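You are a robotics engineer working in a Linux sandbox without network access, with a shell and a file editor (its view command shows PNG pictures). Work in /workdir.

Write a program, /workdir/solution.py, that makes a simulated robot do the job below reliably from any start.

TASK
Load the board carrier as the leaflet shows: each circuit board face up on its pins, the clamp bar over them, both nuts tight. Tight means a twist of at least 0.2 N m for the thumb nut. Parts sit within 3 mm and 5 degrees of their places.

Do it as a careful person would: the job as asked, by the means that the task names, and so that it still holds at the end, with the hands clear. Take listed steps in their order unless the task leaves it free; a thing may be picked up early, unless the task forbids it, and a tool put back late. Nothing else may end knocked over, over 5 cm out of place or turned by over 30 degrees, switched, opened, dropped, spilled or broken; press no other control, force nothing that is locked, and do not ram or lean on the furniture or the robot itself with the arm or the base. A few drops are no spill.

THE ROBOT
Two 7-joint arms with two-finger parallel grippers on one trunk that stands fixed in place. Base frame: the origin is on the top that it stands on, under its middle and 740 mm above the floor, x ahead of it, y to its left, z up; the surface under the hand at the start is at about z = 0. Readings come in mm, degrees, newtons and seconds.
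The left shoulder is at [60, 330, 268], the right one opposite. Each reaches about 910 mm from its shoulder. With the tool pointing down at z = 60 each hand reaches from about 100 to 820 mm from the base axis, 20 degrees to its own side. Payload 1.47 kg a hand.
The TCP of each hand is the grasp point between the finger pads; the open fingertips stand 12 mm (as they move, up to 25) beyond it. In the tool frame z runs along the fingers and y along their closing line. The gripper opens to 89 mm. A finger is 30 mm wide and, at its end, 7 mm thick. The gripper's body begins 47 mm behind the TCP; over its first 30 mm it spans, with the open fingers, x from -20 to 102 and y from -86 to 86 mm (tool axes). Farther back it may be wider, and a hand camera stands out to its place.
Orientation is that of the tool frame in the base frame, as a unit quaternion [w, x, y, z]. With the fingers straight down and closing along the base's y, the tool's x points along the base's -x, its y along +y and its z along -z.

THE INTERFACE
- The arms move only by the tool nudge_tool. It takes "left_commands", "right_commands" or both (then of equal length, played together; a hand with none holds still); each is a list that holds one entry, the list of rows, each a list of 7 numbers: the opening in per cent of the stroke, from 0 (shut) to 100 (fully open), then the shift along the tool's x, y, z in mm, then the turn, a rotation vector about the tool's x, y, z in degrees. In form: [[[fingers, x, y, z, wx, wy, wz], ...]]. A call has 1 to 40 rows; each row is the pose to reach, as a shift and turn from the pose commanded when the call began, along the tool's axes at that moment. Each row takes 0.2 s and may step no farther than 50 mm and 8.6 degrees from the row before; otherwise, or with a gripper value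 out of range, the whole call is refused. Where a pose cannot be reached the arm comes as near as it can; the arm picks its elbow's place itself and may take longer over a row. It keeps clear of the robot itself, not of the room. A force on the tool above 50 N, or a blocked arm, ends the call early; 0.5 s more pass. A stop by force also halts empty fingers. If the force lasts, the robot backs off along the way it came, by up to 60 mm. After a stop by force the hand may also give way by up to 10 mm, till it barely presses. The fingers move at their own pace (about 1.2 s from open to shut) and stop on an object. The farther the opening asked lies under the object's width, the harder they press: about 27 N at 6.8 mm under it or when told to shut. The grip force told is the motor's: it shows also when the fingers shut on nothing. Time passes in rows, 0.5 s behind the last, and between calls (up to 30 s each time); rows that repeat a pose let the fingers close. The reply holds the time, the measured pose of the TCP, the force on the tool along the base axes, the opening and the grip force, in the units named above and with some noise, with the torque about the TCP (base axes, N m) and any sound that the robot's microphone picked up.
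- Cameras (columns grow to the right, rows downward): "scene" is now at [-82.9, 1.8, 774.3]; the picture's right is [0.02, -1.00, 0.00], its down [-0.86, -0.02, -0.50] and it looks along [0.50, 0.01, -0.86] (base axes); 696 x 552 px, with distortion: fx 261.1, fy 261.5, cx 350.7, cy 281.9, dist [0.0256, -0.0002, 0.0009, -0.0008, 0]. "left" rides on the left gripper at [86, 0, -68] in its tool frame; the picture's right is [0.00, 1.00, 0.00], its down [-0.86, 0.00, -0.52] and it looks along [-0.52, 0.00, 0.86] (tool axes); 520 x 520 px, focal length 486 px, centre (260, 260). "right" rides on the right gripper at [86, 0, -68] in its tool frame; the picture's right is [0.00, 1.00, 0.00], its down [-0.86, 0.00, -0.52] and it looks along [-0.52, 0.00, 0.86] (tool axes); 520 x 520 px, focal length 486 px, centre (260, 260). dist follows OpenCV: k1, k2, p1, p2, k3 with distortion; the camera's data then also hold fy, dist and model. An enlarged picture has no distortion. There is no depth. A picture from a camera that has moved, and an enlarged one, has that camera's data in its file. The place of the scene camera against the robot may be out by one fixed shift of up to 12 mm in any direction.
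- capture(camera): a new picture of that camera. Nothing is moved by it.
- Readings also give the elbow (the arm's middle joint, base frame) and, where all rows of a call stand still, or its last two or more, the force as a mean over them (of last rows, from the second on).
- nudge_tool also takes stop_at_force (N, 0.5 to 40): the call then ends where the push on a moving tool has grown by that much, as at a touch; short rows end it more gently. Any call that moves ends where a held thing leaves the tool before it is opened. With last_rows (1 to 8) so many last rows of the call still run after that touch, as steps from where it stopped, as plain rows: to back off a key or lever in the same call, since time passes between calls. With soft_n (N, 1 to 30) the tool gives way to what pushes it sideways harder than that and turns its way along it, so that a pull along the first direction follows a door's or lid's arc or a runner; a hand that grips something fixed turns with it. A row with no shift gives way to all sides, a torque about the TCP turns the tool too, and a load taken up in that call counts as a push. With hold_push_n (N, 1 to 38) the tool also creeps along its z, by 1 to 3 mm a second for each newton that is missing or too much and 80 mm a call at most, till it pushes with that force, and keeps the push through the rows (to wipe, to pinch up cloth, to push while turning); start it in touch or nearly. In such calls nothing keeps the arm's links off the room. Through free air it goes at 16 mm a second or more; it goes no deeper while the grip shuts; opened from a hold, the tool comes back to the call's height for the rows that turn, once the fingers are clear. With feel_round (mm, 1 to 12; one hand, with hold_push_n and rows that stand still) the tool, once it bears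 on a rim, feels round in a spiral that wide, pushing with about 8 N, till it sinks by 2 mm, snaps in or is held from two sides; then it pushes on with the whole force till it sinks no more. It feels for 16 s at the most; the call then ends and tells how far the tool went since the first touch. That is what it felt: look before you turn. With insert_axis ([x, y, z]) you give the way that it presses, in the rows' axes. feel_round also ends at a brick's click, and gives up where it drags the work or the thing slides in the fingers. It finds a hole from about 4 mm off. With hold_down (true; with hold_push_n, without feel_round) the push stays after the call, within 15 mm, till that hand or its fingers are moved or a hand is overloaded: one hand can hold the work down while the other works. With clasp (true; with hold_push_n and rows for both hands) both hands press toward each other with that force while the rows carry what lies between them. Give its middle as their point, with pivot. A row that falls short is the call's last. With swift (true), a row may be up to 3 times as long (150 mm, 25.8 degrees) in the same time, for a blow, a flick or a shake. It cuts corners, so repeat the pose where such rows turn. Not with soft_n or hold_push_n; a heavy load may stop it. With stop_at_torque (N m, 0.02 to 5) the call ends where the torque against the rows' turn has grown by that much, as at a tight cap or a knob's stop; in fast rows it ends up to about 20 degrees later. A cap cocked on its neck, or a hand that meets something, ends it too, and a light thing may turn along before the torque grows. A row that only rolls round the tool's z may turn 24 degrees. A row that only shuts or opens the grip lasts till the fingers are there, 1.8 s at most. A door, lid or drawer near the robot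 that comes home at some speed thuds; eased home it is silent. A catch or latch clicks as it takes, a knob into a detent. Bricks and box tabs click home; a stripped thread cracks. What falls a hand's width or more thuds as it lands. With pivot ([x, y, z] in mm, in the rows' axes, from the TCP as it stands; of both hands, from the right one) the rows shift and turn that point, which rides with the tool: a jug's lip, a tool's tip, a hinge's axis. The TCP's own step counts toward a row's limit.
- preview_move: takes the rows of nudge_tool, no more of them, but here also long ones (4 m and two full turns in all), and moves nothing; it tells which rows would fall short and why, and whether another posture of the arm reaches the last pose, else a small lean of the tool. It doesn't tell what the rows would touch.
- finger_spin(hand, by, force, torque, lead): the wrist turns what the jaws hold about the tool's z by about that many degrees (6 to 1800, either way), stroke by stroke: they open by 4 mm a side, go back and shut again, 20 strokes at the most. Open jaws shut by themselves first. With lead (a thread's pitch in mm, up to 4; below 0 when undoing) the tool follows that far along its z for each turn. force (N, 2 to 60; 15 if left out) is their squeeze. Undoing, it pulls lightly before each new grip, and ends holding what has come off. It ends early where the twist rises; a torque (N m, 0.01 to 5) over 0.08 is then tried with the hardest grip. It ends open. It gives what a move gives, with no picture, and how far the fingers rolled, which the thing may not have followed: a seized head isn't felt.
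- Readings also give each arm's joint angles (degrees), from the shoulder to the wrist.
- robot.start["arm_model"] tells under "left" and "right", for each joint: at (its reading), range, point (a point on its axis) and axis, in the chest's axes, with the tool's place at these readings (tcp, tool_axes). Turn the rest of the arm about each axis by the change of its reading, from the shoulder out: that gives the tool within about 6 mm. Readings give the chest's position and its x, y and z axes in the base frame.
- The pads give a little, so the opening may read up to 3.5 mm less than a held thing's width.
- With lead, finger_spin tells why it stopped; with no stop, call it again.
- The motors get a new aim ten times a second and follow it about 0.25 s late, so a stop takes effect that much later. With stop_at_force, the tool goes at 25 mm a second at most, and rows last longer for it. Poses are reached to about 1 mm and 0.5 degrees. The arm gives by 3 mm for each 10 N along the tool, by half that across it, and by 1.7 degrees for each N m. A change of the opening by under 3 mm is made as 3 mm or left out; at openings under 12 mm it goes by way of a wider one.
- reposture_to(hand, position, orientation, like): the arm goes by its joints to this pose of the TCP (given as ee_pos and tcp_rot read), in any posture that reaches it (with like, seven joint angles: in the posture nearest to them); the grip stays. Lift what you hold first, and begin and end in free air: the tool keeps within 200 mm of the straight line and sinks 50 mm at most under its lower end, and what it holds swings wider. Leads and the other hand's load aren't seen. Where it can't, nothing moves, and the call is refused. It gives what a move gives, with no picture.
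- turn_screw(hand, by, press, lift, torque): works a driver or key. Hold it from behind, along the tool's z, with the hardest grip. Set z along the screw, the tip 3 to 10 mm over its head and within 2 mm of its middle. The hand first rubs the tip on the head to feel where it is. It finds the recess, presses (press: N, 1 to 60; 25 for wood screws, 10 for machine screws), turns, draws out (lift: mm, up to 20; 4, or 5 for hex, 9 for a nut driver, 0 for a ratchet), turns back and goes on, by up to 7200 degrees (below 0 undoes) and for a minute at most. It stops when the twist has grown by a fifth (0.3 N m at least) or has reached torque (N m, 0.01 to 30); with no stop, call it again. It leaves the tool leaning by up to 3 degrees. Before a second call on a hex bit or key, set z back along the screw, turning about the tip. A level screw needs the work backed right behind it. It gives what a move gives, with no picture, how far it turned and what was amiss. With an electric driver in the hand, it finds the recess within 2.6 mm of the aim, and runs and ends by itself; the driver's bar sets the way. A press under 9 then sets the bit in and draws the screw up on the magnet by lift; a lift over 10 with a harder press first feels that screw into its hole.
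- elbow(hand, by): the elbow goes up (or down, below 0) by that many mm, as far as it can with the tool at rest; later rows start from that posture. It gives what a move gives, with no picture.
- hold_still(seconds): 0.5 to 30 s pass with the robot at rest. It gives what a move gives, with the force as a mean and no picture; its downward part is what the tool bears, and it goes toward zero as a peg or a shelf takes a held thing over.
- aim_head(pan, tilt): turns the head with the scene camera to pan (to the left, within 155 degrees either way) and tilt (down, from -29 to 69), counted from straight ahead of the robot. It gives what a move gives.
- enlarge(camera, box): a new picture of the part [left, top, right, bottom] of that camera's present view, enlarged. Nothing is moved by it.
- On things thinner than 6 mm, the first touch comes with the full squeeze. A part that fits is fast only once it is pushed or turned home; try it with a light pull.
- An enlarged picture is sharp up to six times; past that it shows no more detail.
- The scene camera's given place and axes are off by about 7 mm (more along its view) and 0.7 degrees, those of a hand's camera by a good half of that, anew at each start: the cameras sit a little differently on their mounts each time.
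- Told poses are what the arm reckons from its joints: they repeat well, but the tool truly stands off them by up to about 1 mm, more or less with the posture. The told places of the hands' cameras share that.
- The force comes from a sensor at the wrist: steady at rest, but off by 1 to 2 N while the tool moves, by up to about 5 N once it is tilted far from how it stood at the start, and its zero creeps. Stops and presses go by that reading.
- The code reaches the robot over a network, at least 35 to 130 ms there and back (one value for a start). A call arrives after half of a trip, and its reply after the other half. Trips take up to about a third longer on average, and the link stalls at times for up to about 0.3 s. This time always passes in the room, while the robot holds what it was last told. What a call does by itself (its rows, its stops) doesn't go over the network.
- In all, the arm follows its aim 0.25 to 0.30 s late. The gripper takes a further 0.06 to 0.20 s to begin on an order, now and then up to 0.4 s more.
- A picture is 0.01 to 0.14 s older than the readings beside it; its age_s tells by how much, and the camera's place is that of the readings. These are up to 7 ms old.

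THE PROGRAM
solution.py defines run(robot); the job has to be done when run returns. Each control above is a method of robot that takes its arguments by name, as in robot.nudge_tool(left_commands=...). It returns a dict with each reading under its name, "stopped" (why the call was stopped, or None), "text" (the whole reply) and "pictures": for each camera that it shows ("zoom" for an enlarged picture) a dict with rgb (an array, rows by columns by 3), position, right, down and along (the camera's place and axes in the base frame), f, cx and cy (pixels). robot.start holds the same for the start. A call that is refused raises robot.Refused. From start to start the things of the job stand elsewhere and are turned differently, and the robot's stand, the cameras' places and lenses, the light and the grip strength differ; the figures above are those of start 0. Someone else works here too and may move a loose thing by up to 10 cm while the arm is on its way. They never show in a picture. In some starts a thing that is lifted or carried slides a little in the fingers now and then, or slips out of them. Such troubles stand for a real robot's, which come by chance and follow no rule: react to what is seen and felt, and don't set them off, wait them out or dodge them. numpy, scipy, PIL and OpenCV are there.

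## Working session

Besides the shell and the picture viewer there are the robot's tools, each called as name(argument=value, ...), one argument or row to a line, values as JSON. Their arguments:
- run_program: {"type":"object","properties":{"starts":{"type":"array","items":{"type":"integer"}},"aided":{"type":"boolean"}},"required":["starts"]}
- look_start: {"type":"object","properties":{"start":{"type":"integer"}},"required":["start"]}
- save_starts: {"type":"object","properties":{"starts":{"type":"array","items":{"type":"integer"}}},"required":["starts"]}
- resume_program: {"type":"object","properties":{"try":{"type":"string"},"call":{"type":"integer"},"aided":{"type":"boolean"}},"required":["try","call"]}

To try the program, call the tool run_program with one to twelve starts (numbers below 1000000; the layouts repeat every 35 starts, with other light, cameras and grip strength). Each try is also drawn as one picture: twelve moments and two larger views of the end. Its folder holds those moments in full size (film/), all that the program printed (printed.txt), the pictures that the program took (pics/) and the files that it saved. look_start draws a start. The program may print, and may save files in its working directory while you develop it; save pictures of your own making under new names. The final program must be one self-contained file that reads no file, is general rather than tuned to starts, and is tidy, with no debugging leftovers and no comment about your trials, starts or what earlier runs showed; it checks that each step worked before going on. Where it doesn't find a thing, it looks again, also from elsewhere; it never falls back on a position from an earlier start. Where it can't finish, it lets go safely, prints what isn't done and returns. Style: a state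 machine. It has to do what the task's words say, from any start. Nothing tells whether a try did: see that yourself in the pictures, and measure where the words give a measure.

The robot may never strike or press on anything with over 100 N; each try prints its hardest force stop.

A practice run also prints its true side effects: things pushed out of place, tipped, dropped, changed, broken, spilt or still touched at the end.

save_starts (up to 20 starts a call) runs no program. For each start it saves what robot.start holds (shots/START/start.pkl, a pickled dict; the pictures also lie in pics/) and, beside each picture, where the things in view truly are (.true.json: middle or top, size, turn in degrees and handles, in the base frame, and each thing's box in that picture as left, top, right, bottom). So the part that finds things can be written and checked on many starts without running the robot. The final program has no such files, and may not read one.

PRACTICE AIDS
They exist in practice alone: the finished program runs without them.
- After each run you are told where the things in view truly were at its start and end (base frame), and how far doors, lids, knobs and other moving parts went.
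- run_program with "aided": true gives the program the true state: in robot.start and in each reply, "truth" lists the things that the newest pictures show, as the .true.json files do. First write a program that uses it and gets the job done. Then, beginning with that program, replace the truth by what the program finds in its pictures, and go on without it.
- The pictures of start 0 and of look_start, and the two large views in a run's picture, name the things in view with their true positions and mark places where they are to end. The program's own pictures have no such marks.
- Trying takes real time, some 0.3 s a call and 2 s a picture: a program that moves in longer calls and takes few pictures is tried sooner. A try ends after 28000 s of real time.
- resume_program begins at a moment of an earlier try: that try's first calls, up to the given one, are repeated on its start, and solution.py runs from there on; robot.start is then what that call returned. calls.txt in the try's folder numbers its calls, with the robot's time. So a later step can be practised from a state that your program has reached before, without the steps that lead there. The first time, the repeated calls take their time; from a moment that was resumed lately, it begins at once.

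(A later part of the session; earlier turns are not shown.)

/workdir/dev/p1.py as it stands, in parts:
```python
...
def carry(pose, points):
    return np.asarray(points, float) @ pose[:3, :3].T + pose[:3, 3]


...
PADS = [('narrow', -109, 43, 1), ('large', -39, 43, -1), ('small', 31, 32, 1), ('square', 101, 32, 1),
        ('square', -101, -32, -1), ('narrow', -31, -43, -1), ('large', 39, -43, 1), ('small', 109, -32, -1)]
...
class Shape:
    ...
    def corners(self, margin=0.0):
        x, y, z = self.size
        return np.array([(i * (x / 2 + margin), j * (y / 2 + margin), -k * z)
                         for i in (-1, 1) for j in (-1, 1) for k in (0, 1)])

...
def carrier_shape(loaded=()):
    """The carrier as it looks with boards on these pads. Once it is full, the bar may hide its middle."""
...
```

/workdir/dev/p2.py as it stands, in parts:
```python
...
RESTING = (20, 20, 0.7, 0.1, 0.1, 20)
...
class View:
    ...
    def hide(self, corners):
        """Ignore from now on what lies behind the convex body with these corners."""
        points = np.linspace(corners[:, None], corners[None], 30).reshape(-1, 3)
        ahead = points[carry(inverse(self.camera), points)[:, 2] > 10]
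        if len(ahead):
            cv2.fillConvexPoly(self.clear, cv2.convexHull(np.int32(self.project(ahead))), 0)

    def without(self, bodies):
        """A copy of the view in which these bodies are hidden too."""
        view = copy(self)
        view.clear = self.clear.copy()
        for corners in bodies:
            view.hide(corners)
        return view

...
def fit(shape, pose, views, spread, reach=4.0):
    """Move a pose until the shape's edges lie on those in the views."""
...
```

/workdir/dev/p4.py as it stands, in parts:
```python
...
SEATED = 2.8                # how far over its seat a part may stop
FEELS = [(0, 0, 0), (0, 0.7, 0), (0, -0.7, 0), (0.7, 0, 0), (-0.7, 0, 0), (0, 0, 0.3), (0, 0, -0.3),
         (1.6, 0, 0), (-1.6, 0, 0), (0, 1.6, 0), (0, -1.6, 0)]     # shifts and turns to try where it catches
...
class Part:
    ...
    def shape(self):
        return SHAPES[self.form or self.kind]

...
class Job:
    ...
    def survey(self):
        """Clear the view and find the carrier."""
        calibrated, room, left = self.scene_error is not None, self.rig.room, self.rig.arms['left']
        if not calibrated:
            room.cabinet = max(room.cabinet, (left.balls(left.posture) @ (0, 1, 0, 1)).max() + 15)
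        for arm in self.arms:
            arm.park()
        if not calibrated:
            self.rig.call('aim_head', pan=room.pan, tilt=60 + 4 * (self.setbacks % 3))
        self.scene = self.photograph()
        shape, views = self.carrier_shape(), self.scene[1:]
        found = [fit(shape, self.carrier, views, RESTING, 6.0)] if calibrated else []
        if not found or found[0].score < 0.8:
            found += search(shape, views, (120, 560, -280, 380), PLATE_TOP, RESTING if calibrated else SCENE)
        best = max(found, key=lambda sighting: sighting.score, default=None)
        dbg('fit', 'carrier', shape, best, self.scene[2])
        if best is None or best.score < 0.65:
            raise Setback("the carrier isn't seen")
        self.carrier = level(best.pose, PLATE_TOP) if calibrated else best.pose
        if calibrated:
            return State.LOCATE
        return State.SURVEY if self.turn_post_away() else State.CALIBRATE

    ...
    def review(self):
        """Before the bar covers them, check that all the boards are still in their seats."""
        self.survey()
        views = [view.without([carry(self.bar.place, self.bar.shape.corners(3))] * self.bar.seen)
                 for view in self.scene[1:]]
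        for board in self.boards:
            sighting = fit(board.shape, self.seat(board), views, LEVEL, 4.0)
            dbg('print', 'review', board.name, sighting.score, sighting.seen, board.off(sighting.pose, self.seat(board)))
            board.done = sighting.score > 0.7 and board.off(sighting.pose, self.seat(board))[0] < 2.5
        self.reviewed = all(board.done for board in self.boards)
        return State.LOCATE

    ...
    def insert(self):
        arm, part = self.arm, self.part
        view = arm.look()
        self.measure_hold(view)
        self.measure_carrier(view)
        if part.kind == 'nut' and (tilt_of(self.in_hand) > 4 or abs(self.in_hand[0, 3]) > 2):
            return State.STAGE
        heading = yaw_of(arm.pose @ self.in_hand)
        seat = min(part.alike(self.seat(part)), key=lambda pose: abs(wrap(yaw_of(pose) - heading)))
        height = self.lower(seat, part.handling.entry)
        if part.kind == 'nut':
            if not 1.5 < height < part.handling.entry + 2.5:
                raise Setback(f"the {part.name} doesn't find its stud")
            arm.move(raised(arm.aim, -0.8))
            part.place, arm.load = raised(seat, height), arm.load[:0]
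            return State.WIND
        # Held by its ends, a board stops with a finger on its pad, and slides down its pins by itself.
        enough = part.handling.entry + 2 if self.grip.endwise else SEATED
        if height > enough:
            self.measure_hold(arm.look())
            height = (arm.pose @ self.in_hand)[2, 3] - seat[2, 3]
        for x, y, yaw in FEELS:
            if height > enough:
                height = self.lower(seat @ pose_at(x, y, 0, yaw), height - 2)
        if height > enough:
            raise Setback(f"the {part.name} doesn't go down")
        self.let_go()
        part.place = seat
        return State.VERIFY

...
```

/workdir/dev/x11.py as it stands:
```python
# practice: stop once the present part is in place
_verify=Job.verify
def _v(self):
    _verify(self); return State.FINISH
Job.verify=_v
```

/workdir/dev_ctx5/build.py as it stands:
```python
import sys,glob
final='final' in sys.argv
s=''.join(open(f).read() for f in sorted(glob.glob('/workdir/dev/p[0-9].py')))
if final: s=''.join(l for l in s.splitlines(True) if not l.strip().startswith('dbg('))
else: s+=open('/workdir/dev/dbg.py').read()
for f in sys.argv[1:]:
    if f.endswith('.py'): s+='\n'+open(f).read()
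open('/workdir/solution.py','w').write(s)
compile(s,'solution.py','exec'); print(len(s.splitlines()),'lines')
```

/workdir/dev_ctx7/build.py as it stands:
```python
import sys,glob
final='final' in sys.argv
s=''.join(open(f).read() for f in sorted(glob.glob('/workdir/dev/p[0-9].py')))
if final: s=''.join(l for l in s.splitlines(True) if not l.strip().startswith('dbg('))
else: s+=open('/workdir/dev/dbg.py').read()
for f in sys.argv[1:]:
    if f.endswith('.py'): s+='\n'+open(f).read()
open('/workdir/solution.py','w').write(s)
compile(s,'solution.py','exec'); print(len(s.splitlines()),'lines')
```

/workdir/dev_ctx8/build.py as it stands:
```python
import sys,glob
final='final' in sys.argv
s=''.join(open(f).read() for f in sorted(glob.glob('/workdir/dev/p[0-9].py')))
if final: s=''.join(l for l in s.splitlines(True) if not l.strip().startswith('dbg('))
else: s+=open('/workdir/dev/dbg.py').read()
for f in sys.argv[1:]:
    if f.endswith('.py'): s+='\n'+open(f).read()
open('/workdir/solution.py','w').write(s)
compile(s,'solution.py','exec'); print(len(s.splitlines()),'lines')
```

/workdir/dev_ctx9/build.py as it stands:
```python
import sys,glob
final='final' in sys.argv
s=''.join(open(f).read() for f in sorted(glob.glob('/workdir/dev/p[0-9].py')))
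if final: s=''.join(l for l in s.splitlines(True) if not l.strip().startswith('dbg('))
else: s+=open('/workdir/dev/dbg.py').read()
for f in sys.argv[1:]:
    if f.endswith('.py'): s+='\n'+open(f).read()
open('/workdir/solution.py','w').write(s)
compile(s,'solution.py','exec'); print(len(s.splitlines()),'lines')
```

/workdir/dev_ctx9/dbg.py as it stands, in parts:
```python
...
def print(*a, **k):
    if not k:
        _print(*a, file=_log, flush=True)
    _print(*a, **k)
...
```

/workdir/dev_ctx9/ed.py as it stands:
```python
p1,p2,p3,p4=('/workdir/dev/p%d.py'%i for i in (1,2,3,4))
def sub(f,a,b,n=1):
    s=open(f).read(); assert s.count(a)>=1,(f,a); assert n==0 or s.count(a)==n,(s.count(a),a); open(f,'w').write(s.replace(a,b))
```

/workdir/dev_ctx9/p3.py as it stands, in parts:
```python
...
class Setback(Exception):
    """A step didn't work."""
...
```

resume_program(
  try="runs/032_start234",
  call=366,
  aided=true,
)

```text
start 234: the program ran to its end; ended at 708 s after 71 calls; force stops 0; side effects: none; picture: runs/038_start234/film.png
truly, at the start (base frame, mm): board carrier middle [266.0, -16.0, 20.0], turned 90.0 degrees; narrow circuit board middle [294.0, 332.0, 16.0], turned -85.0 degrees; large circuit board middle [274.0, -288.0, 16.0], turned -116.0 degrees; small circuit board middle [198.0, 325.0, 16.0], turned -85.0 degrees; square circuit board middle [300.0, 249.0, 16.0], turned -85.0 degrees; square circuit board middle [360.0, -329.0, 16.0], turned 64.0 degrees; narrow circuit board middle [237.0, -363.0, 16.0], turned 64.0 degrees; large circuit board middle [205.0, 241.0, 16.0], turned 95.0 degrees; small circuit board middle [324.0, -405.0, 16.0], turned 64.0 degrees; clamp bar middle [450.0, 52.0, 6.0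], turned -94.0 degrees; thumb nut middle [549.0, 244.0, 9.0], turned -26.0 degrees; thumb nut middle [459.0, -155.0, 9.0], turned -12.0 degrees; leaflet middle [631.0, -77.0, 133.0], turned -97.0 degrees; board rest middle [299.0, -346.0, 8.0], turned -116.0 degrees; board rest middle [249.0, 287.0, 8.0], turned -85.0 degrees
truly, at the end (base frame, mm): board carrier middle [266.0, -16.0, 20.0], turned 90.0 degrees; narrow circuit board middle [222.0, -126.0, 22.0], turned 90.0 degrees; large circuit board middle [222.0, -56.0, 22.0], turned 90.0 degrees; small circuit board middle [233.0, 15.0, 22.0], turned 90.0 degrees; square circuit board middle [233.0, 85.0, 22.0], turned 90.0 degrees; square circuit board middle [299.0, -118.0, 22.0], turned -90.0 degrees; narrow circuit board middle [310.0, -47.0, 22.0], turned -90.0 degrees; large circuit board middle [310.0, 23.0, 22.0], turned -90.0 degrees; small circuit board middle [298.0, 93.0, 22.0], turned -90.0 degrees; clamp bar middle [266.0, -17.0, 29.0], turned -90.0 degrees; thumb nut middle [549.0, 244.0, 9.0], turned -26.0 degrees; thumb nut middle [267.0, -162.0, 45.0], turned 178.0 degrees
Not done: the second nut isn't in place; the first nut isn't tight
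```

```bash
cd /workdir; sed -n '/STATE DRAG/,$p' runs/035_start233/log.txt | grep -v "   go " | cut -c1-190 | grep -v cands | tail -42; echo; sed -n '/STATE TURN_OVER/,$p' runs/036_start238/log.txt | grep -v "   go " | grep -v cands | cut -c1-190 | sed -n '/STATE CARRY/,$p' | head -70
```

```text
STATE DRAG clamp bar t=428 call 14
   ways out [(-1.73, array([ 10., -17.,   0.])), (-1.69, array([10., 17.,  0.])), (-1.69, array([ 14., -14.,   0.])), (-1.65, array([14., 14.,  0.]))]
   grip 0 -> 0.0 20.9 F [-0.2  0.2  0.1] 
   move [425.9 170.4  44.2] err [-0.27  0.18  0.1  -0.    0.   -0.14] F [-0.2  0.3  0.2] T [-0.04 -0.05  0.01] o 0.0  
   move [425.9 170.4  22.2] err [ 0.23 -0.02 14.   -0.    0.   -0.14] F [-0.2  0.3  0.7] T [-0.03 -0.02  0.01] o 0.0 stopped in row 6 (left hand): the force on the tool changed by as much 
   move [435.9 187.7  34.7] err [ 0.93 -0.94  1.6  -0.16  0.   -0.14] F [-1.  -0.8  4.7] T [ 0.01 -0.01  0.03] o 0.0  
   move [435.9 187.7 110. ] err [ 0.03  0.26  0.5  -0.   -0.16 -0.14] F [-0.2  0.4 -0.1] T [-0.05 -0.03  0.02] o 0.0  
STATE HUNT clamp bar t=438 call 19
   grip 89.0 -> 88.9 0.1 F [-0.2  0.4 -0.1] 
   move [366.6 147.8 210. ] err [-0.43  0.18  0.31 -0.06  0.22 -0.25] F [-0.2  0.3  0.2] T [-0.04 -0.04  0.01] o 88.9  
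   fit bar v007_left [434.4  181.25  12.  ] yaw 87.54 tilt 0.00 score 1.00 seen 1.00
STATE APPROACH clamp bar t=446 call 23
   pick [(1.8, 'left', (0, 0, 0), 0.3), (1.9, 'left', (180, 0, 0), 0.3), (5.1, 'right', (0, 0, 0), 0.3)]
   grip 37.0 -> 36.8 0.0 F [0.  0.2 0.1] 
   move [429.7  71.5  87.9] err [-0.23 -0.25  0.06 -0.   -0.16  0.24] F [-0.2  0.3  0.3] T [-0.05 -0.05  0.02] o 36.8  
   fit bar v008_left [434.41 181.4   12.  ] yaw 87.51 tilt 0.00 score 1.00 seen 1.00
STATE GRASP clamp bar t=455 call 27
   move [434.4 181.4  51.9] err [-0.51  0.1   0.06 -0.   -0.16  0.1 ] F [0.  0.1 0.3] T [-0.02 -0.01  0.01] o 36.8  
   move [434.4 181.4  27.9] err [ 0.09  0.2   0.06 -0.   -0.16  0.26] F [-0.2  0.2  0.2] T [-0.02 -0.04  0.01] o 36.8  
   fit between v009_left [434.38 181.39  11.76] yaw 87.51 tilt 0.24 score 1.00 seen 0.26
   bite 8.985160511572836
   grip 19.0 -> 28.0 24.5 F [-0.6  0.5  0.9] 
   move [434.4 181.4  41.9] err [ 0.19  0.   -0.24 -0.   -0.16  0.26] F [-0.1  0.2 -1.4] T [-0.03 -0.02  0.01] o 28.0  
   move [434.4 181.4  89.9] err [-0.31  0.    0.06 -0.   -0.16  0.26] F [-0.1  0.5 -1.3] T [-0.07 -0.03  0.  ] o 28.0  
STATE CARRY clamp bar t=464 call 33
   move [305.7 142.7 110.7] err [ 0.13  0.07  0.11  0.16 -0.01  0.22] F [ 0.   0.2 -1.3] T [-0.01  0.    0.01] o 28.0  
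STATE INSERT clamp bar t=467 call 35
   fit held v010_left [305.6  142.61  94.79] yaw 84.96 tilt 0.30 score 0.90 seen 0.16
   slid [-0.    0.22 -0.01 -0.    0.26 -0.12]
   fit carrier v010_left [302.67 112.8   10.6 ] yaw -94.71 tilt 0.15 score 0.89 seen 0.30
   move [302.9 112.9  72.6] err [-0.41 -0.11  0.29 -0.09  0.18  0.25] F [-0.2  0.4 -1.3] T [-0.06 -0.03  0.01] o 28.0  
   move [302.9 112.9  47.7] err [ 0.09 -0.01  4.79  0.05 -0.48  0.08] F [-0.4 -0.4  0.5] T [ 0.22 -0.03  0.01] o 28.0 stopped in row 17 (left hand): the force on the tool changed by as muc 
   height 2.2931959492841756
   grip 37.0 -> 37.4 0.0 F [-0.1  0.2  0.1] 
   move [302.9 112.5 112.5] err [ 0.22 -0.17  0.   -0.01  0.09  0.08] F [-0.2  0.3  0.1] T [-0.03 -0.04  0.01] o 37.4  
STATE VERIFY clamp bar t=475 call 40
   fit carrier v011_left [302.36 112.86  10.58] yaw -94.66 tilt 0.08 score 0.88 seen 0.39
   fit placed v011_left [303.   113.94  35.94] yaw 85.24 tilt 0.86 score 1.00 seen 0.49
   placed 2.162274739677132 0.8651712708017221 1.7623029779590595
STATE FINISH clamp bar t=475 call 41
Not done: the first nut isn't in place; the second nut isn't in place
```

```bash
cd /workdir; grep -v "   go " runs/036_start238/log.txt | grep -v cands | cut -c1-170 | sed -n '/STATE GRASP/,$p' | head -90
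```

```text
STATE GRASP clamp bar t=395 call 61
   move [344.5  54.5  78.9] err [-0.15 -0.6  -0.2   0.08  0.08  0.1 ] F [-0.2  0.6  0. ] T [-0.09 -0.03 -0.01] o 36.8  
   move [344.5  54.5  54.9] err [ 0.05 -0.1  -0.6   0.08  0.08  0.1 ] F [-0.1  0.6  0.3] T [-0.09  0.   -0.01] o 36.8  
   fit between v013_left [344.36  54.42  37.19] yaw 85.07 tilt 0.50 score 0.89 seen 0.28
   bite 9.622366468114086
   grip 19.0 -> 28.8 24.6 F [-0.2  0.6  0.4] 
   move [344.5  54.5  68.9] err [-0.15  0.4  -0.    0.01  0.16  0.1 ] F [-0.2  0.4 -1.5] T [-0.06 -0.02 -0.02] o 28.8  
   move [344.5  54.5 116.9] err [-0.25  0.3  -0.2   0.08  0.08  0.1 ] F [-0.4  0.7 -1.9] T [-0.08 -0.04 -0.02] o 28.8  
STATE CARRY clamp bar t=404 call 67
   move [345.7   4.4 109.9] err [ 0.25 -0.27 -0.08 -0.01  0.16 -0.08] F [-0.3  0.6 -1.3] T [-0.09 -0.04 -0.02] o 28.8  
STATE INSERT clamp bar t=407 call 69
   fit held v014_left [345.94   4.24  92.2 ] yaw 92.74 tilt 0.24 score 0.89 seen 0.19
   slid [-0.01 -0.06 -2.26  0.    0.4   0.05]
   fit carrier v014_left [343.81  34.11  10.96] yaw -87.37 tilt 0.07 score 0.95 seen 0.30
   move [343.8  33.9  74.6] err [ 0.32  0.11  0.14 -0.01 -0.24 -0.12] F [ 0.   0.2 -1.5] T [-0.03  0.   -0.02] o 28.8  
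   move [343.8  33.9  49.7] err [ 0.52 -0.09  8.64 -0.1   0.01 -0.12] F [ 1.3 -0.3 -2.2] T [-0.01 -0.16  0.01] o 28.8 stopped in row 14 (left hand): the force on the tool
   height 6.140090073760334
   fit held v015_left [344.63  34.03  41.13] yaw 92.66 tilt 0.25 score 0.97 seen 0.19
   slid [ 0.   -0.27  0.43 -0.    0.24 -0.08]
   move [343.5  33.8  60.3] err [ 0.78  0.19  0.   -0.18 -0.32 -0.04] F [ 2.6  0.5 -2.6] T [-0.07 -0.15 -0.05] o 28.8  
   move [343.5  33.8  49.2] err [ 1.08 -0.01  8.67 -0.1  -0.23 -0.04] F [ 1.2 -0.3 -2.7] T [-0.12 -0.15 -0.07] o 28.8 stopped in row 5 (left hand): the force on the tool 
   height 6.173111444551459
   move [342.8  33.8  59.9] err [ 1.58  0.12  0.8  -0.34 -0.32 -0.04] F [ 4.2  0.5 -2.6] T [-0.05 -0.19 -0.08] o 28.8  
   move [342.8  33.8  49.2] err [ 1.58  0.22  8.77 -0.26 -0.24 -0.04] F [ 3.   0.4 -2.5] T [-0.02 -0.14 -0.03] o 28.8 stopped in row 5 (left hand): the force on the tool 
   height 6.274122566942857
   move [344.2  33.8  60. ] err [ 0.08  0.26 -0.6   0.07 -0.23 -0.04] F [ 0.9  0.4 -1.9] T [-0.01 -0.08 -0.02] o 28.8  
   move [344.2  33.8  49.2] err [ 0.08  0.06  8.27 -0.1  -0.23 -0.04] F [ 0.   0.2 -2.5] T [-0.18 -0.11 -0.1 ] o 28.8 stopped in row 5 (left hand): the force on the tool 
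   height 5.773111444551461
   move [343.5  34.5  59.5] err [ 0.82 -0.61  0.   -0.18 -0.32 -0.04] F [ 2.5  0.5 -2.5] T [-0.07 -0.09 -0.03] o 28.8  
   move [343.5  34.5  49.2] err [ 0.72 -0.71  7.67 -0.1  -0.23 -0.04] F [ 1.3  0.2 -2.8] T [-0.1  -0.11  0.  ] o 28.8 stopped in row 5 (left hand): the force on the tool 
   height 5.173111444551459
   move [343.5  33.1  58.9] err [ 0.75  0.69  0.   -0.1  -0.07 -0.04] F [ 2.8  1.9 -3. ] T [ 0.   -0.14 -0.05] o 28.8  
   move [343.5  33.1  49.2] err [ 0.65  0.69  7.77 -0.1  -0.23 -0.04] F [ 0.5  2.8 -2.1] T [-0.09 -0.15 -0.01] o 28.8 stopped in row 4 (left hand): the force on the tool 
   height 5.273111444551461
   move [343.5  33.8  59. ] err [ 0.28 -0.11 -0.1  -0.1  -0.07  0.26] F [ 2.8  2.5 -2.7] T [-0.02 -0.13 -0.05] o 28.8  
   move [343.5  33.8  49.2] err [ 0.88  0.09  7.37 -0.1  -0.07  0.26] F [ 1.   0.2 -3.2] T [ 0.   -0.09  0.04] o 28.8 stopped in row 5 (left hand): the force on the tool 
   height 4.873807576893576
   move [343.5  33.8  58.6] err [ 0.79 -0.01  0.6  -0.34  0.   -0.34] F [ 2.2  2.3 -2.7] T [ 0.01 -0.09  0.16] o 28.8  
   move [343.5  33.8  49.2] err [ 0.69 -0.01  6.87 -0.26 -0.24 -0.18] F [-0.4  1.4 -0.4] T [ 0.01 -0.08 -0.01] o 28.8 stopped in row 5 (left hand): the force on the tool 
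   height 4.374118964476182
   move [343.4  35.4  58.1] err [ 0.66 -1.11  1.3  -0.1   0.09 -0.04] F [ 2.7  0.  -1.2] T [-0.09 -0.1  -0.01] o 28.3  
   move [343.4  35.4  49.2] err [ 0.66 -1.41  7.07 -0.1  -0.07 -0.04] F [0.3 0.6 0.2] T [-0.26 -0.09 -0.05] o 28.3 stopped in row 4 (left hand): the force on the tool cha
   height 4.5738075768935715
   move [343.6  32.2  58.3] err [ 0.41  1.59 -1.7  -0.18  0.01 -0.04] F [ 3.3  2.9 -3.3] T [-0.07 -0.17 -0.11] o 28.3  
   move [343.6  32.2  49.2] err [ 0.51  1.59  7.17 -0.1  -0.07 -0.04] F [ 0.9  2.3 -1.7] T [-0.13 -0.07 -0.1 ] o 28.3 stopped in row 4 (left hand): the force on the tool 
   height 4.673807576893573
   move [341.9  33.7  58.4] err [ 2.18  0.06 -0.1  -0.26 -0.08 -0.2 ] F [ 4.7  2.6 -3.4] T [-0.01 -0.14 -0.09] o 28.3  
   move [341.9  33.7  49.2] err [ 2.18  0.06  8.97 -0.26 -0.08 -0.04] F [ 2.5  1.1 -2.2] T [ 0.   -0.14 -0.02] o 28.3 stopped in row 4 (left hand): the force on the tool 
   height 6.474818683740779
   move [345.1  33.9  60.2] err [-0.31 -0.08 -0.3  -0.02  0.01 -0.04] F [-0.8  0.3 -1.9] T [-0.03 -0.02  0.  ] o 28.3  
   move [345.1  33.9  49.2] err [-0.71 -0.18  7.27 -0.1  -0.07 -0.04] F [-0.7  0.4 -1.3] T [-0.05 -0.02 -0.02] o 28.3 stopped in row 5 (left hand): the force on the tool 
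   height 4.773807576893574
insert: the clamp bar doesn't go down
STATE RECOVER clamp bar t=439 call 95
   move [345.1  33.9 110. ] err [-0.41 -0.28 -0.6  -0.1  -0.07 -0.04] F [-0.4  0.3 -1.5] T [-0.04 -0.05 -0.03] o 28.3  
STATE PUT_BACK clamp bar t=440 call 96
   move [341.6  23.6 115.7] err [ 0.18  0.14 -0.02  0.11  0.08 -0.22] F [-0.2  0.2 -1. ] T [-0.03 -0.03 -0.01] o 28.3  
   move [344.2  54.2  68.1] err [-0.22  0.56 -0.33  0.11  0.08 -0.22] F [ 0.   0.2 -1.1] T [-0.03  0.01 -0.03] o 28.3  
   move [344.2  54.2  53.6] err [-0.02 -0.34  1.97  0.25 -0.41 -0.06] F [ 0.4  0.1 -0.7] T [-0.02 -0.01 -0.03] o 28.3 stopped in row 11 (left hand): the force on the tool
   height -0.5325768168964302
   grip 37.0 -> 36.8 0.3 F [-0.3  0.1  0.2] 
   move [344.2  53.5 115.6] err [ 0.46 -0.08  0.6   0.18 -0.33 -0.06] F [0.3 0.1 0. ] T [-0.01  0.04 -0.02] o 36.8  
STATE SURVEY clamp bar t=452 call 102
   fit carrier v018_scene [344.17  34.46  10.16] yaw -87.38 tilt 0.11 score 0.95 seen 1.00
STATE LOCATE clamp bar t=455 call 107
   found [('bar', 358, 60, 86, 0.84), ('nut', 200, 23, 0, 1.0), ('nut', 475, 272, 0, 1.0)]
STATE CHOOSE clamp bar t=455 call 107
STATE REVIEW clamp bar t=455 call 107
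   fit carrier v022_scene [344.17  34.48  10.14] yaw -87.39 tilt 0.12 score 0.95 seen 1.00
   review narrow board on pad 1 0.5520833333333334 1.0 (np.float64(0.3023631366092431), np.float64(0.032051073400893054))
   review large board on pad 2 0.628099173553719 1.0 (np.float64(0.47050611743460397), np.float64(0.2878750070184232))
   review small board on pad 3 0.811965811965812 1.0 (np.float64(0.27415675760934294), np.float64(0.5028135391707129))
   review square board on pad 4 0.9292929292929293 1.0 (np.float64(0.2162713884311937), np.float64(0.03242895644386709))
   review square board on pad 5 1.0 1.0 (np.float64(0.5993681146483161), np.float64(0.020372090406679096))
   review narrow board on pad 6 0.9479166666666666 1.0 (np.float64(0.5575978965135995), np.float64(0.17333676713745616))
   review large board on pad 7 0.7588235294117647 1.0 (np.float64(0.6362973069702168), np.float64(0.23902525199068875))
   review small board on pad 8 0.6071428571428571 1.0 (np.float64(0.6249190925396646), np.float64(0.0030823590005944097))
STATE LOCATE clamp bar t=455 call 111
   found [('nut', 200, 23, 0, 1.0), ('nut', 475, 272, 0, 1.0)]
STATE CHOOSE clamp bar t=455 call 111
STATE HUNT narrow board on pad 1 t=455 call 111
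   grip 89.0 -> 88.8 0.0 F [-0.7  0.2  0.2] 
   move [307.5 172.8 210. ] err [ 0.23 -0.27  0.2   0.13  0.09 -0.07] F [-0.4 -0.1  0.8] T [ 0.   -0.07 -0.02] o 88.8  
   grip 89.0 -> 88.8 0.1 F [-0.1 -0.1  0.2] 
   move [444.  196.8 210. ] err [ 0.38  0.27 -0.2   0.04 -0.11  0.02] F [-0.1  0.   0.2] T [-0.01 -0.02 -0.02] o 88.8  
   grip 89.0 -> 88.8 0.1 F [-0.2 -0.1  0.1] 
   move [396.6  66.6 210. ] err [ 0.27  0.28  0.19  0.09 -0.07  0.03] F [-0.3  0.   0.2] T [ 0.01 -0.04 -0.02] o 88.8  
   grip 89.0 -> 88.8 0.1 F [-0.6  0.5  0.5] 
   move [294.8 137.4 210. ] err [ 0.13  0.21 -0.1  -0.11  0.02  0.04] F [-0.5 -0.1  0.7] T [-0.01 -0.08 -0.02] o 88.8  
   grip 89.0 -> 88.8 0.1 F [ 0.  -0.1  0.3] 
```

```bash
cd /workdir; python - <<'E'
import glob,re
out=[]
for f in sorted(glob.glob('runs/0[23]*/log.txt')):
    on=False;h=[]
    for l in open(f):
        if l.startswith('STATE'):
            if h: out.append((f[5:-8],h)); h=[]
            on=l.startswith('STATE INSERT clamp')
        if on and l.strip().startswith('height'): h.append(round(float(l.split()[1]),1))
print(len(out)); print(sorted(h[0] for _,h in out)); print([o for o in out if len(o[1])>1])
E
grep -h -A8 "STATE VERIFY clamp" runs/0[23]*/log.txt | grep "   placed" | awk '{printf "%.1f/%.1f/%.1f ", $2,$3,$4}'
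```

```text
41
[-0.3, -0.2, -0.1, -0.1, -0.1, -0.0, 0.0, 0.1, 0.1, 0.2, 0.2, 0.2, 0.4, 0.5, 0.5, 0.5, 0.5, 0.6, 0.6, 0.7, 0.7, 0.7, 0.8, 2.3, 2.3, 2.7, 2.8, 2.8, 2.8, 2.9, 2.9, 3.6, 4.1, 4.7, 6.1, 7.9, 13.5, 15.8, 17.3, 18.1, 19.0]
[('022_start40', [2.9, 0.7]), ('024_start72', [7.9, 2.3]), ('024_start77', [4.7, 5.1, 0.4]), ('024_start85', [3.6, 0.4]), ('024_start88', [2.8, 2.1]), ('024_start90', [17.3, 2.6]), ('030_start148', [15.8, 0.9]), ('030_start166', [2.9, 2.4]), ('032_start223', [13.5, 12.1, 10.7, 10.2, 10.5, 8.0, 7.7, 6.9, -0.0]), ('032_start227', [4.1, 4.4, 4.7, 4.6, 4.5, 0.1]), ('032_start229', [18.1, 17.8, 18.5, 18.3, 17.8, 18.4, 18.4, 18.1, 0.9]), ('032_start237', [19.0, 13.6, 12.7, 13.3, 13.3, 0.9]), ('036_start238', [6.1, 6.2, 6.3, 5.8, 5.2, 5.3, 4.9, 4.4, 4.6, 4.7, 6.5, 4.8])]
0.5/0.1/-0.5 1.2/0.2/-0.0 1.0/0.1/0.8 0.9/0.2/0.5 0.6/0.2/0.4 1.2/0.0/-0.3 0.3/0.1/0.1 2.3/0.0/-0.3 1.7/0.7/1.4 1.5/0.2/-0.3 1.3/0.1/0.7 2.5/0.1/-0.4 2.3/0.1/-0.6 1.2/0.3/0.6 1.9/0.9/1.8 1.0/0.2/-0.2 1.2/0.1/0.4 1.3/0.2/0.1 1.4/0.2/-0.4 1.1/0.1/-0.4 1.6/0.3/-0.3 1.2/0.2/-0.2 0.9/0.2/-0.4 1.6/0.2/0.5 0.9/0.2/0.1 1.6/0.2/-0.3 0.4/0.0/0.1 1.6/0.1/-0.5 0.5/0.0/0.2 0.7/0.2/-0.2 0.5/0.2/0.0 1.0/0.1/-0.1 0.9/0.2/-0.4 0.2/0.2/-0.0 0.5/0.1/-0.2 1.6/0.1/0.7 2.0/1.1/2.0 1.0/0.1/-0.5 1.7/0.7/-1.7 2.2/0.9/1.8 
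```

```bash
cd /workdir; cat > /tmp/e.py <<'E'
import sys; sys.path.insert(0,'/workdir/dev')
from ed import *
sub(p4,'''        if height > enough:
            raise Setback(f"the {part.name} doesn't go down")''','''        if height > (BAR_THREADED if part is self.bar else enough):
            raise Setback(f"the {part.name} doesn't go down")''')
sub(p4,'''FEELS = [''','''BAR_THREADED = 7.5          # lower than this the bar is on both studs, and slides down once it is let go
FEELS = [''')
sub(p4,'''        views = [view.without([carry(self.bar.place, self.bar.shape.corners(3))] * self.bar.seen)
                 for view in self.scene[1:]]
''','''        views = [view.without([carry(self.bar.place, self.bar.shape.corners(3))]) for view in self.scene[1:]]
''')
sub(p4,'''        found = [fit(shape, self.carrier, views, RESTING, 6.0)] if calibrated else []
        if not found or found[0].score < 0.8:
''','''        shapes = [shape, carrier_shape(range(len(PADS)))] if calibrated else []
        found = [fit(each, self.carrier, views, RESTING, 6.0) for each in shapes]
        if all(sighting.score < 0.8 for sighting in found):
''')
E
python /tmp/e.py; python dev/build.py dev/_resume.py dev/x11.py
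```

```text
1962 lines
```

resume_program(
  try="runs/032_start238",
  call=202,
  aided=true,
)

```text
start 238: the program ran to its end; ended at 436 s after 86 calls; force stops 0; side effects: none; picture: runs/039_start238/film.png
truly, at the start (base frame, mm): board carrier middle [343.0, 34.0, 20.0], turned -88.0 degrees; narrow circuit board middle [387.0, 377.0, 16.0], turned -88.0 degrees; large circuit board middle [203.0, -255.0, 16.0], turned -73.0 degrees; small circuit board middle [291.0, 373.0, 16.0], turned -88.0 degrees; square circuit board middle [390.0, 293.0, 16.0], turned -88.0 degrees; square circuit board middle [295.0, -227.0, 16.0], turned 107.0 degrees; narrow circuit board middle [228.0, -335.0, 16.0], turned 107.0 degrees; large circuit board middle [294.0, 289.0, 16.0], turned 92.0 degrees; small circuit board middle [319.0, -307.0, 16.0], turned 107.0 degrees; clamp bar middle [499.0, 74.0, 6.0], turned -100.0 degrees; thumb nut middle [475.0, 272.0, 9.0], turned 105.0 degrees; thumb nut middle [200.0, 23.0, 9.0], turned 80.0 degrees; board rest middle [341.0, 333.0, 8.0], turned -88.0 degrees; leaflet middle [665.0, 26.0, 133.0], turned -92.0 degrees; board rest middle [261.0, -281.0, 8.0], turned -73.0 degrees
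truly, at the end (base frame, mm): board carrier middle [343.0, 34.0, 20.0], turned -88.0 degrees; narrow circuit board middle [382.0, 145.0, 22.0], turned -88.0 degrees; large circuit board middle [386.0, 75.0, 22.0], turned -88.0 degrees; small circuit board middle [378.0, 5.0, 22.0], turned -87.0 degrees; square circuit board middle [381.0, -65.0, 22.0], turned -88.0 degrees; square circuit board middle [306.0, 133.0, 22.0], turned 92.0 degrees; narrow circuit board middle [298.0, 63.0, 22.0], turned 93.0 degrees; large circuit board middle [301.0, -7.0, 22.0], turned 92.0 degrees; small circuit board middle [315.0, -76.0, 22.0], turned 93.0 degrees; clamp bar middle [344.0, 34.0, 29.0], turned 93.0 degrees; thumb nut middle [475.0, 272.0, 9.0], turned 105.0 degrees; thumb nut middle [200.0, 23.0, 9.0], turned 80.0 degrees
Not done: the first nut isn't in place; the second nut isn't in place
```

resume_program(
  try="runs/032_start237",
  call=289,
  aided=true,
)

```text
start 237: the program ran to its end; ended at 514 s after 47 calls; force stops 0; side effects: none; picture: runs/040_start237/film.png
truly, at the start (base frame, mm): board carrier middle [273.0, 43.0, 20.0], turned -8.0 degrees; narrow circuit board middle [394.0, 442.0, 16.0], turned -87.0 degrees; large circuit board middle [316.0, -171.0, 16.0], turned -105.0 degrees; small circuit board middle [298.0, 437.0, 16.0], turned -87.0 degrees; square circuit board middle [399.0, 358.0, 16.0], turned -87.0 degrees; square circuit board middle [409.0, -196.0, 16.0], turned 75.0 degrees; narrow circuit board middle [295.0, -253.0, 16.0], turned 75.0 degrees; large circuit board middle [303.0, 353.0, 16.0], turned 93.0 degrees; small circuit board middle [388.0, -277.0, 16.0], turned 75.0 degrees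; clamp bar middle [476.0, 75.0, 6.0], turned -90.0 degrees; thumb nut middle [273.0, 254.0, 9.0], turned 142.0 degrees; thumb nut middle [183.0, -159.0, 9.0], turned -24.0 degrees; board rest middle [349.0, 398.0, 8.0], turned -87.0 degrees; board rest middle [352.0, -224.0, 8.0], turned -105.0 degrees; leaflet middle [638.0, -55.0, 133.0], turned -83.0 degrees
truly, at the end (base frame, mm): board carrier middle [273.0, 43.0, 20.0], turned -8.0 degrees; narrow circuit board middle [172.0, 102.0, 22.0], turned -8.0 degrees; large circuit board middle [241.0, 92.0, 22.0], turned -8.0 degrees; small circuit board middle [309.0, 71.0, 22.0], turned -8.0 degrees; square circuit board middle [378.0, 61.0, 22.0], turned -8.0 degrees; square circuit board middle [169.0, 25.0, 22.0], turned 172.0 degrees; narrow circuit board middle [236.0, 4.0, 22.0], turned 172.0 degrees; large circuit board middle [306.0, -6.0, 22.0], turned 172.0 degrees; small circuit board middle [376.0, -5.0, 22.0], turned 172.0 degrees; clamp bar middle [274.0, 43.0, 29.0], turned -8.0 degrees; thumb nut middle [273.0, 254.0, 9.0], turned 142.0 degrees; thumb nut middle [129.0, 64.0, 46.0], turned 30.0 degrees
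Not done: the second nut isn't in place; the first nut isn't tight
```

resume_program(
  try="runs/032_start223",
  call=357,
  aided=true,
)

```text
start 223: the program ran to its end; ended at 722 s after 93 calls; force stops 0; side effects: none; picture: runs/041_start223/film.png
truly, at the start (base frame, mm): board carrier middle [326.0, 88.0, 20.0], turned -89.0 degrees; narrow circuit board middle [441.0, 450.0, 16.0], turned -67.0 degrees; large circuit board middle [389.0, -144.0, 16.0], turned -91.0 degrees; small circuit board middle [353.0, 412.0, 16.0], turned -67.0 degrees; square circuit board middle [474.0, 373.0, 16.0], turned -67.0 degrees; square circuit board middle [485.0, -146.0, 16.0], turned 89.0 degrees; narrow circuit board middle [388.0, -228.0, 16.0], turned 89.0 degrees; large circuit board middle [386.0, 335.0, 16.0], turned 113.0 degrees; small circuit board middle [484.0, -230.0, 16.0], turned 89.0 degrees; clamp bar middle [458.0, 80.0, 6.0], turned -90.0 degrees; thumb nut middle [253.0, 336.0, 9.0], turned -66.0 degrees; thumb nut middle [520.0, -14.0, 9.0], turned 179.0 degrees; board rest middle [413.0, 393.0, 8.0], turned -67.0 degrees; board rest middle [437.0, -187.0, 8.0], turned -91.0 degrees; leaflet middle [659.0, 118.0, 133.0], turned -90.0 degrees
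truly, at the end (base frame, mm): board carrier middle [326.0, 88.0, 20.0], turned -89.0 degrees; narrow circuit board middle [368.0, 198.0, 22.0], turned -89.0 degrees; large circuit board middle [369.0, 128.0, 22.0], turned -89.0 degrees; small circuit board middle [359.0, 57.0, 22.0], turned -89.0 degrees; square circuit board middle [360.0, -12.0, 22.0], turned -89.0 degrees; square circuit board middle [291.0, 189.0, 22.0], turned 91.0 degrees; narrow circuit board middle [281.0, 119.0, 22.0], turned 91.0 degrees; large circuit board middle [282.0, 48.0, 22.0], turned 91.0 degrees; small circuit board middle [294.0, -21.0, 22.0], turned 91.0 degrees; clamp bar middle [325.0, 88.0, 29.0], turned -89.0 degrees; thumb nut middle [324.0, 234.0, 45.0], turned 25.0 degrees; thumb nut middle [327.0, -58.0, 43.0], turned -64.0 degrees; leaflet middle [659.0, 118.0, 133.0], turned -90.0 degrees
Not done: the first nut isn't tight; the second nut isn't tight
```

```bash
cd /workdir
python dev/build.py
```

```text
1928 lines
```

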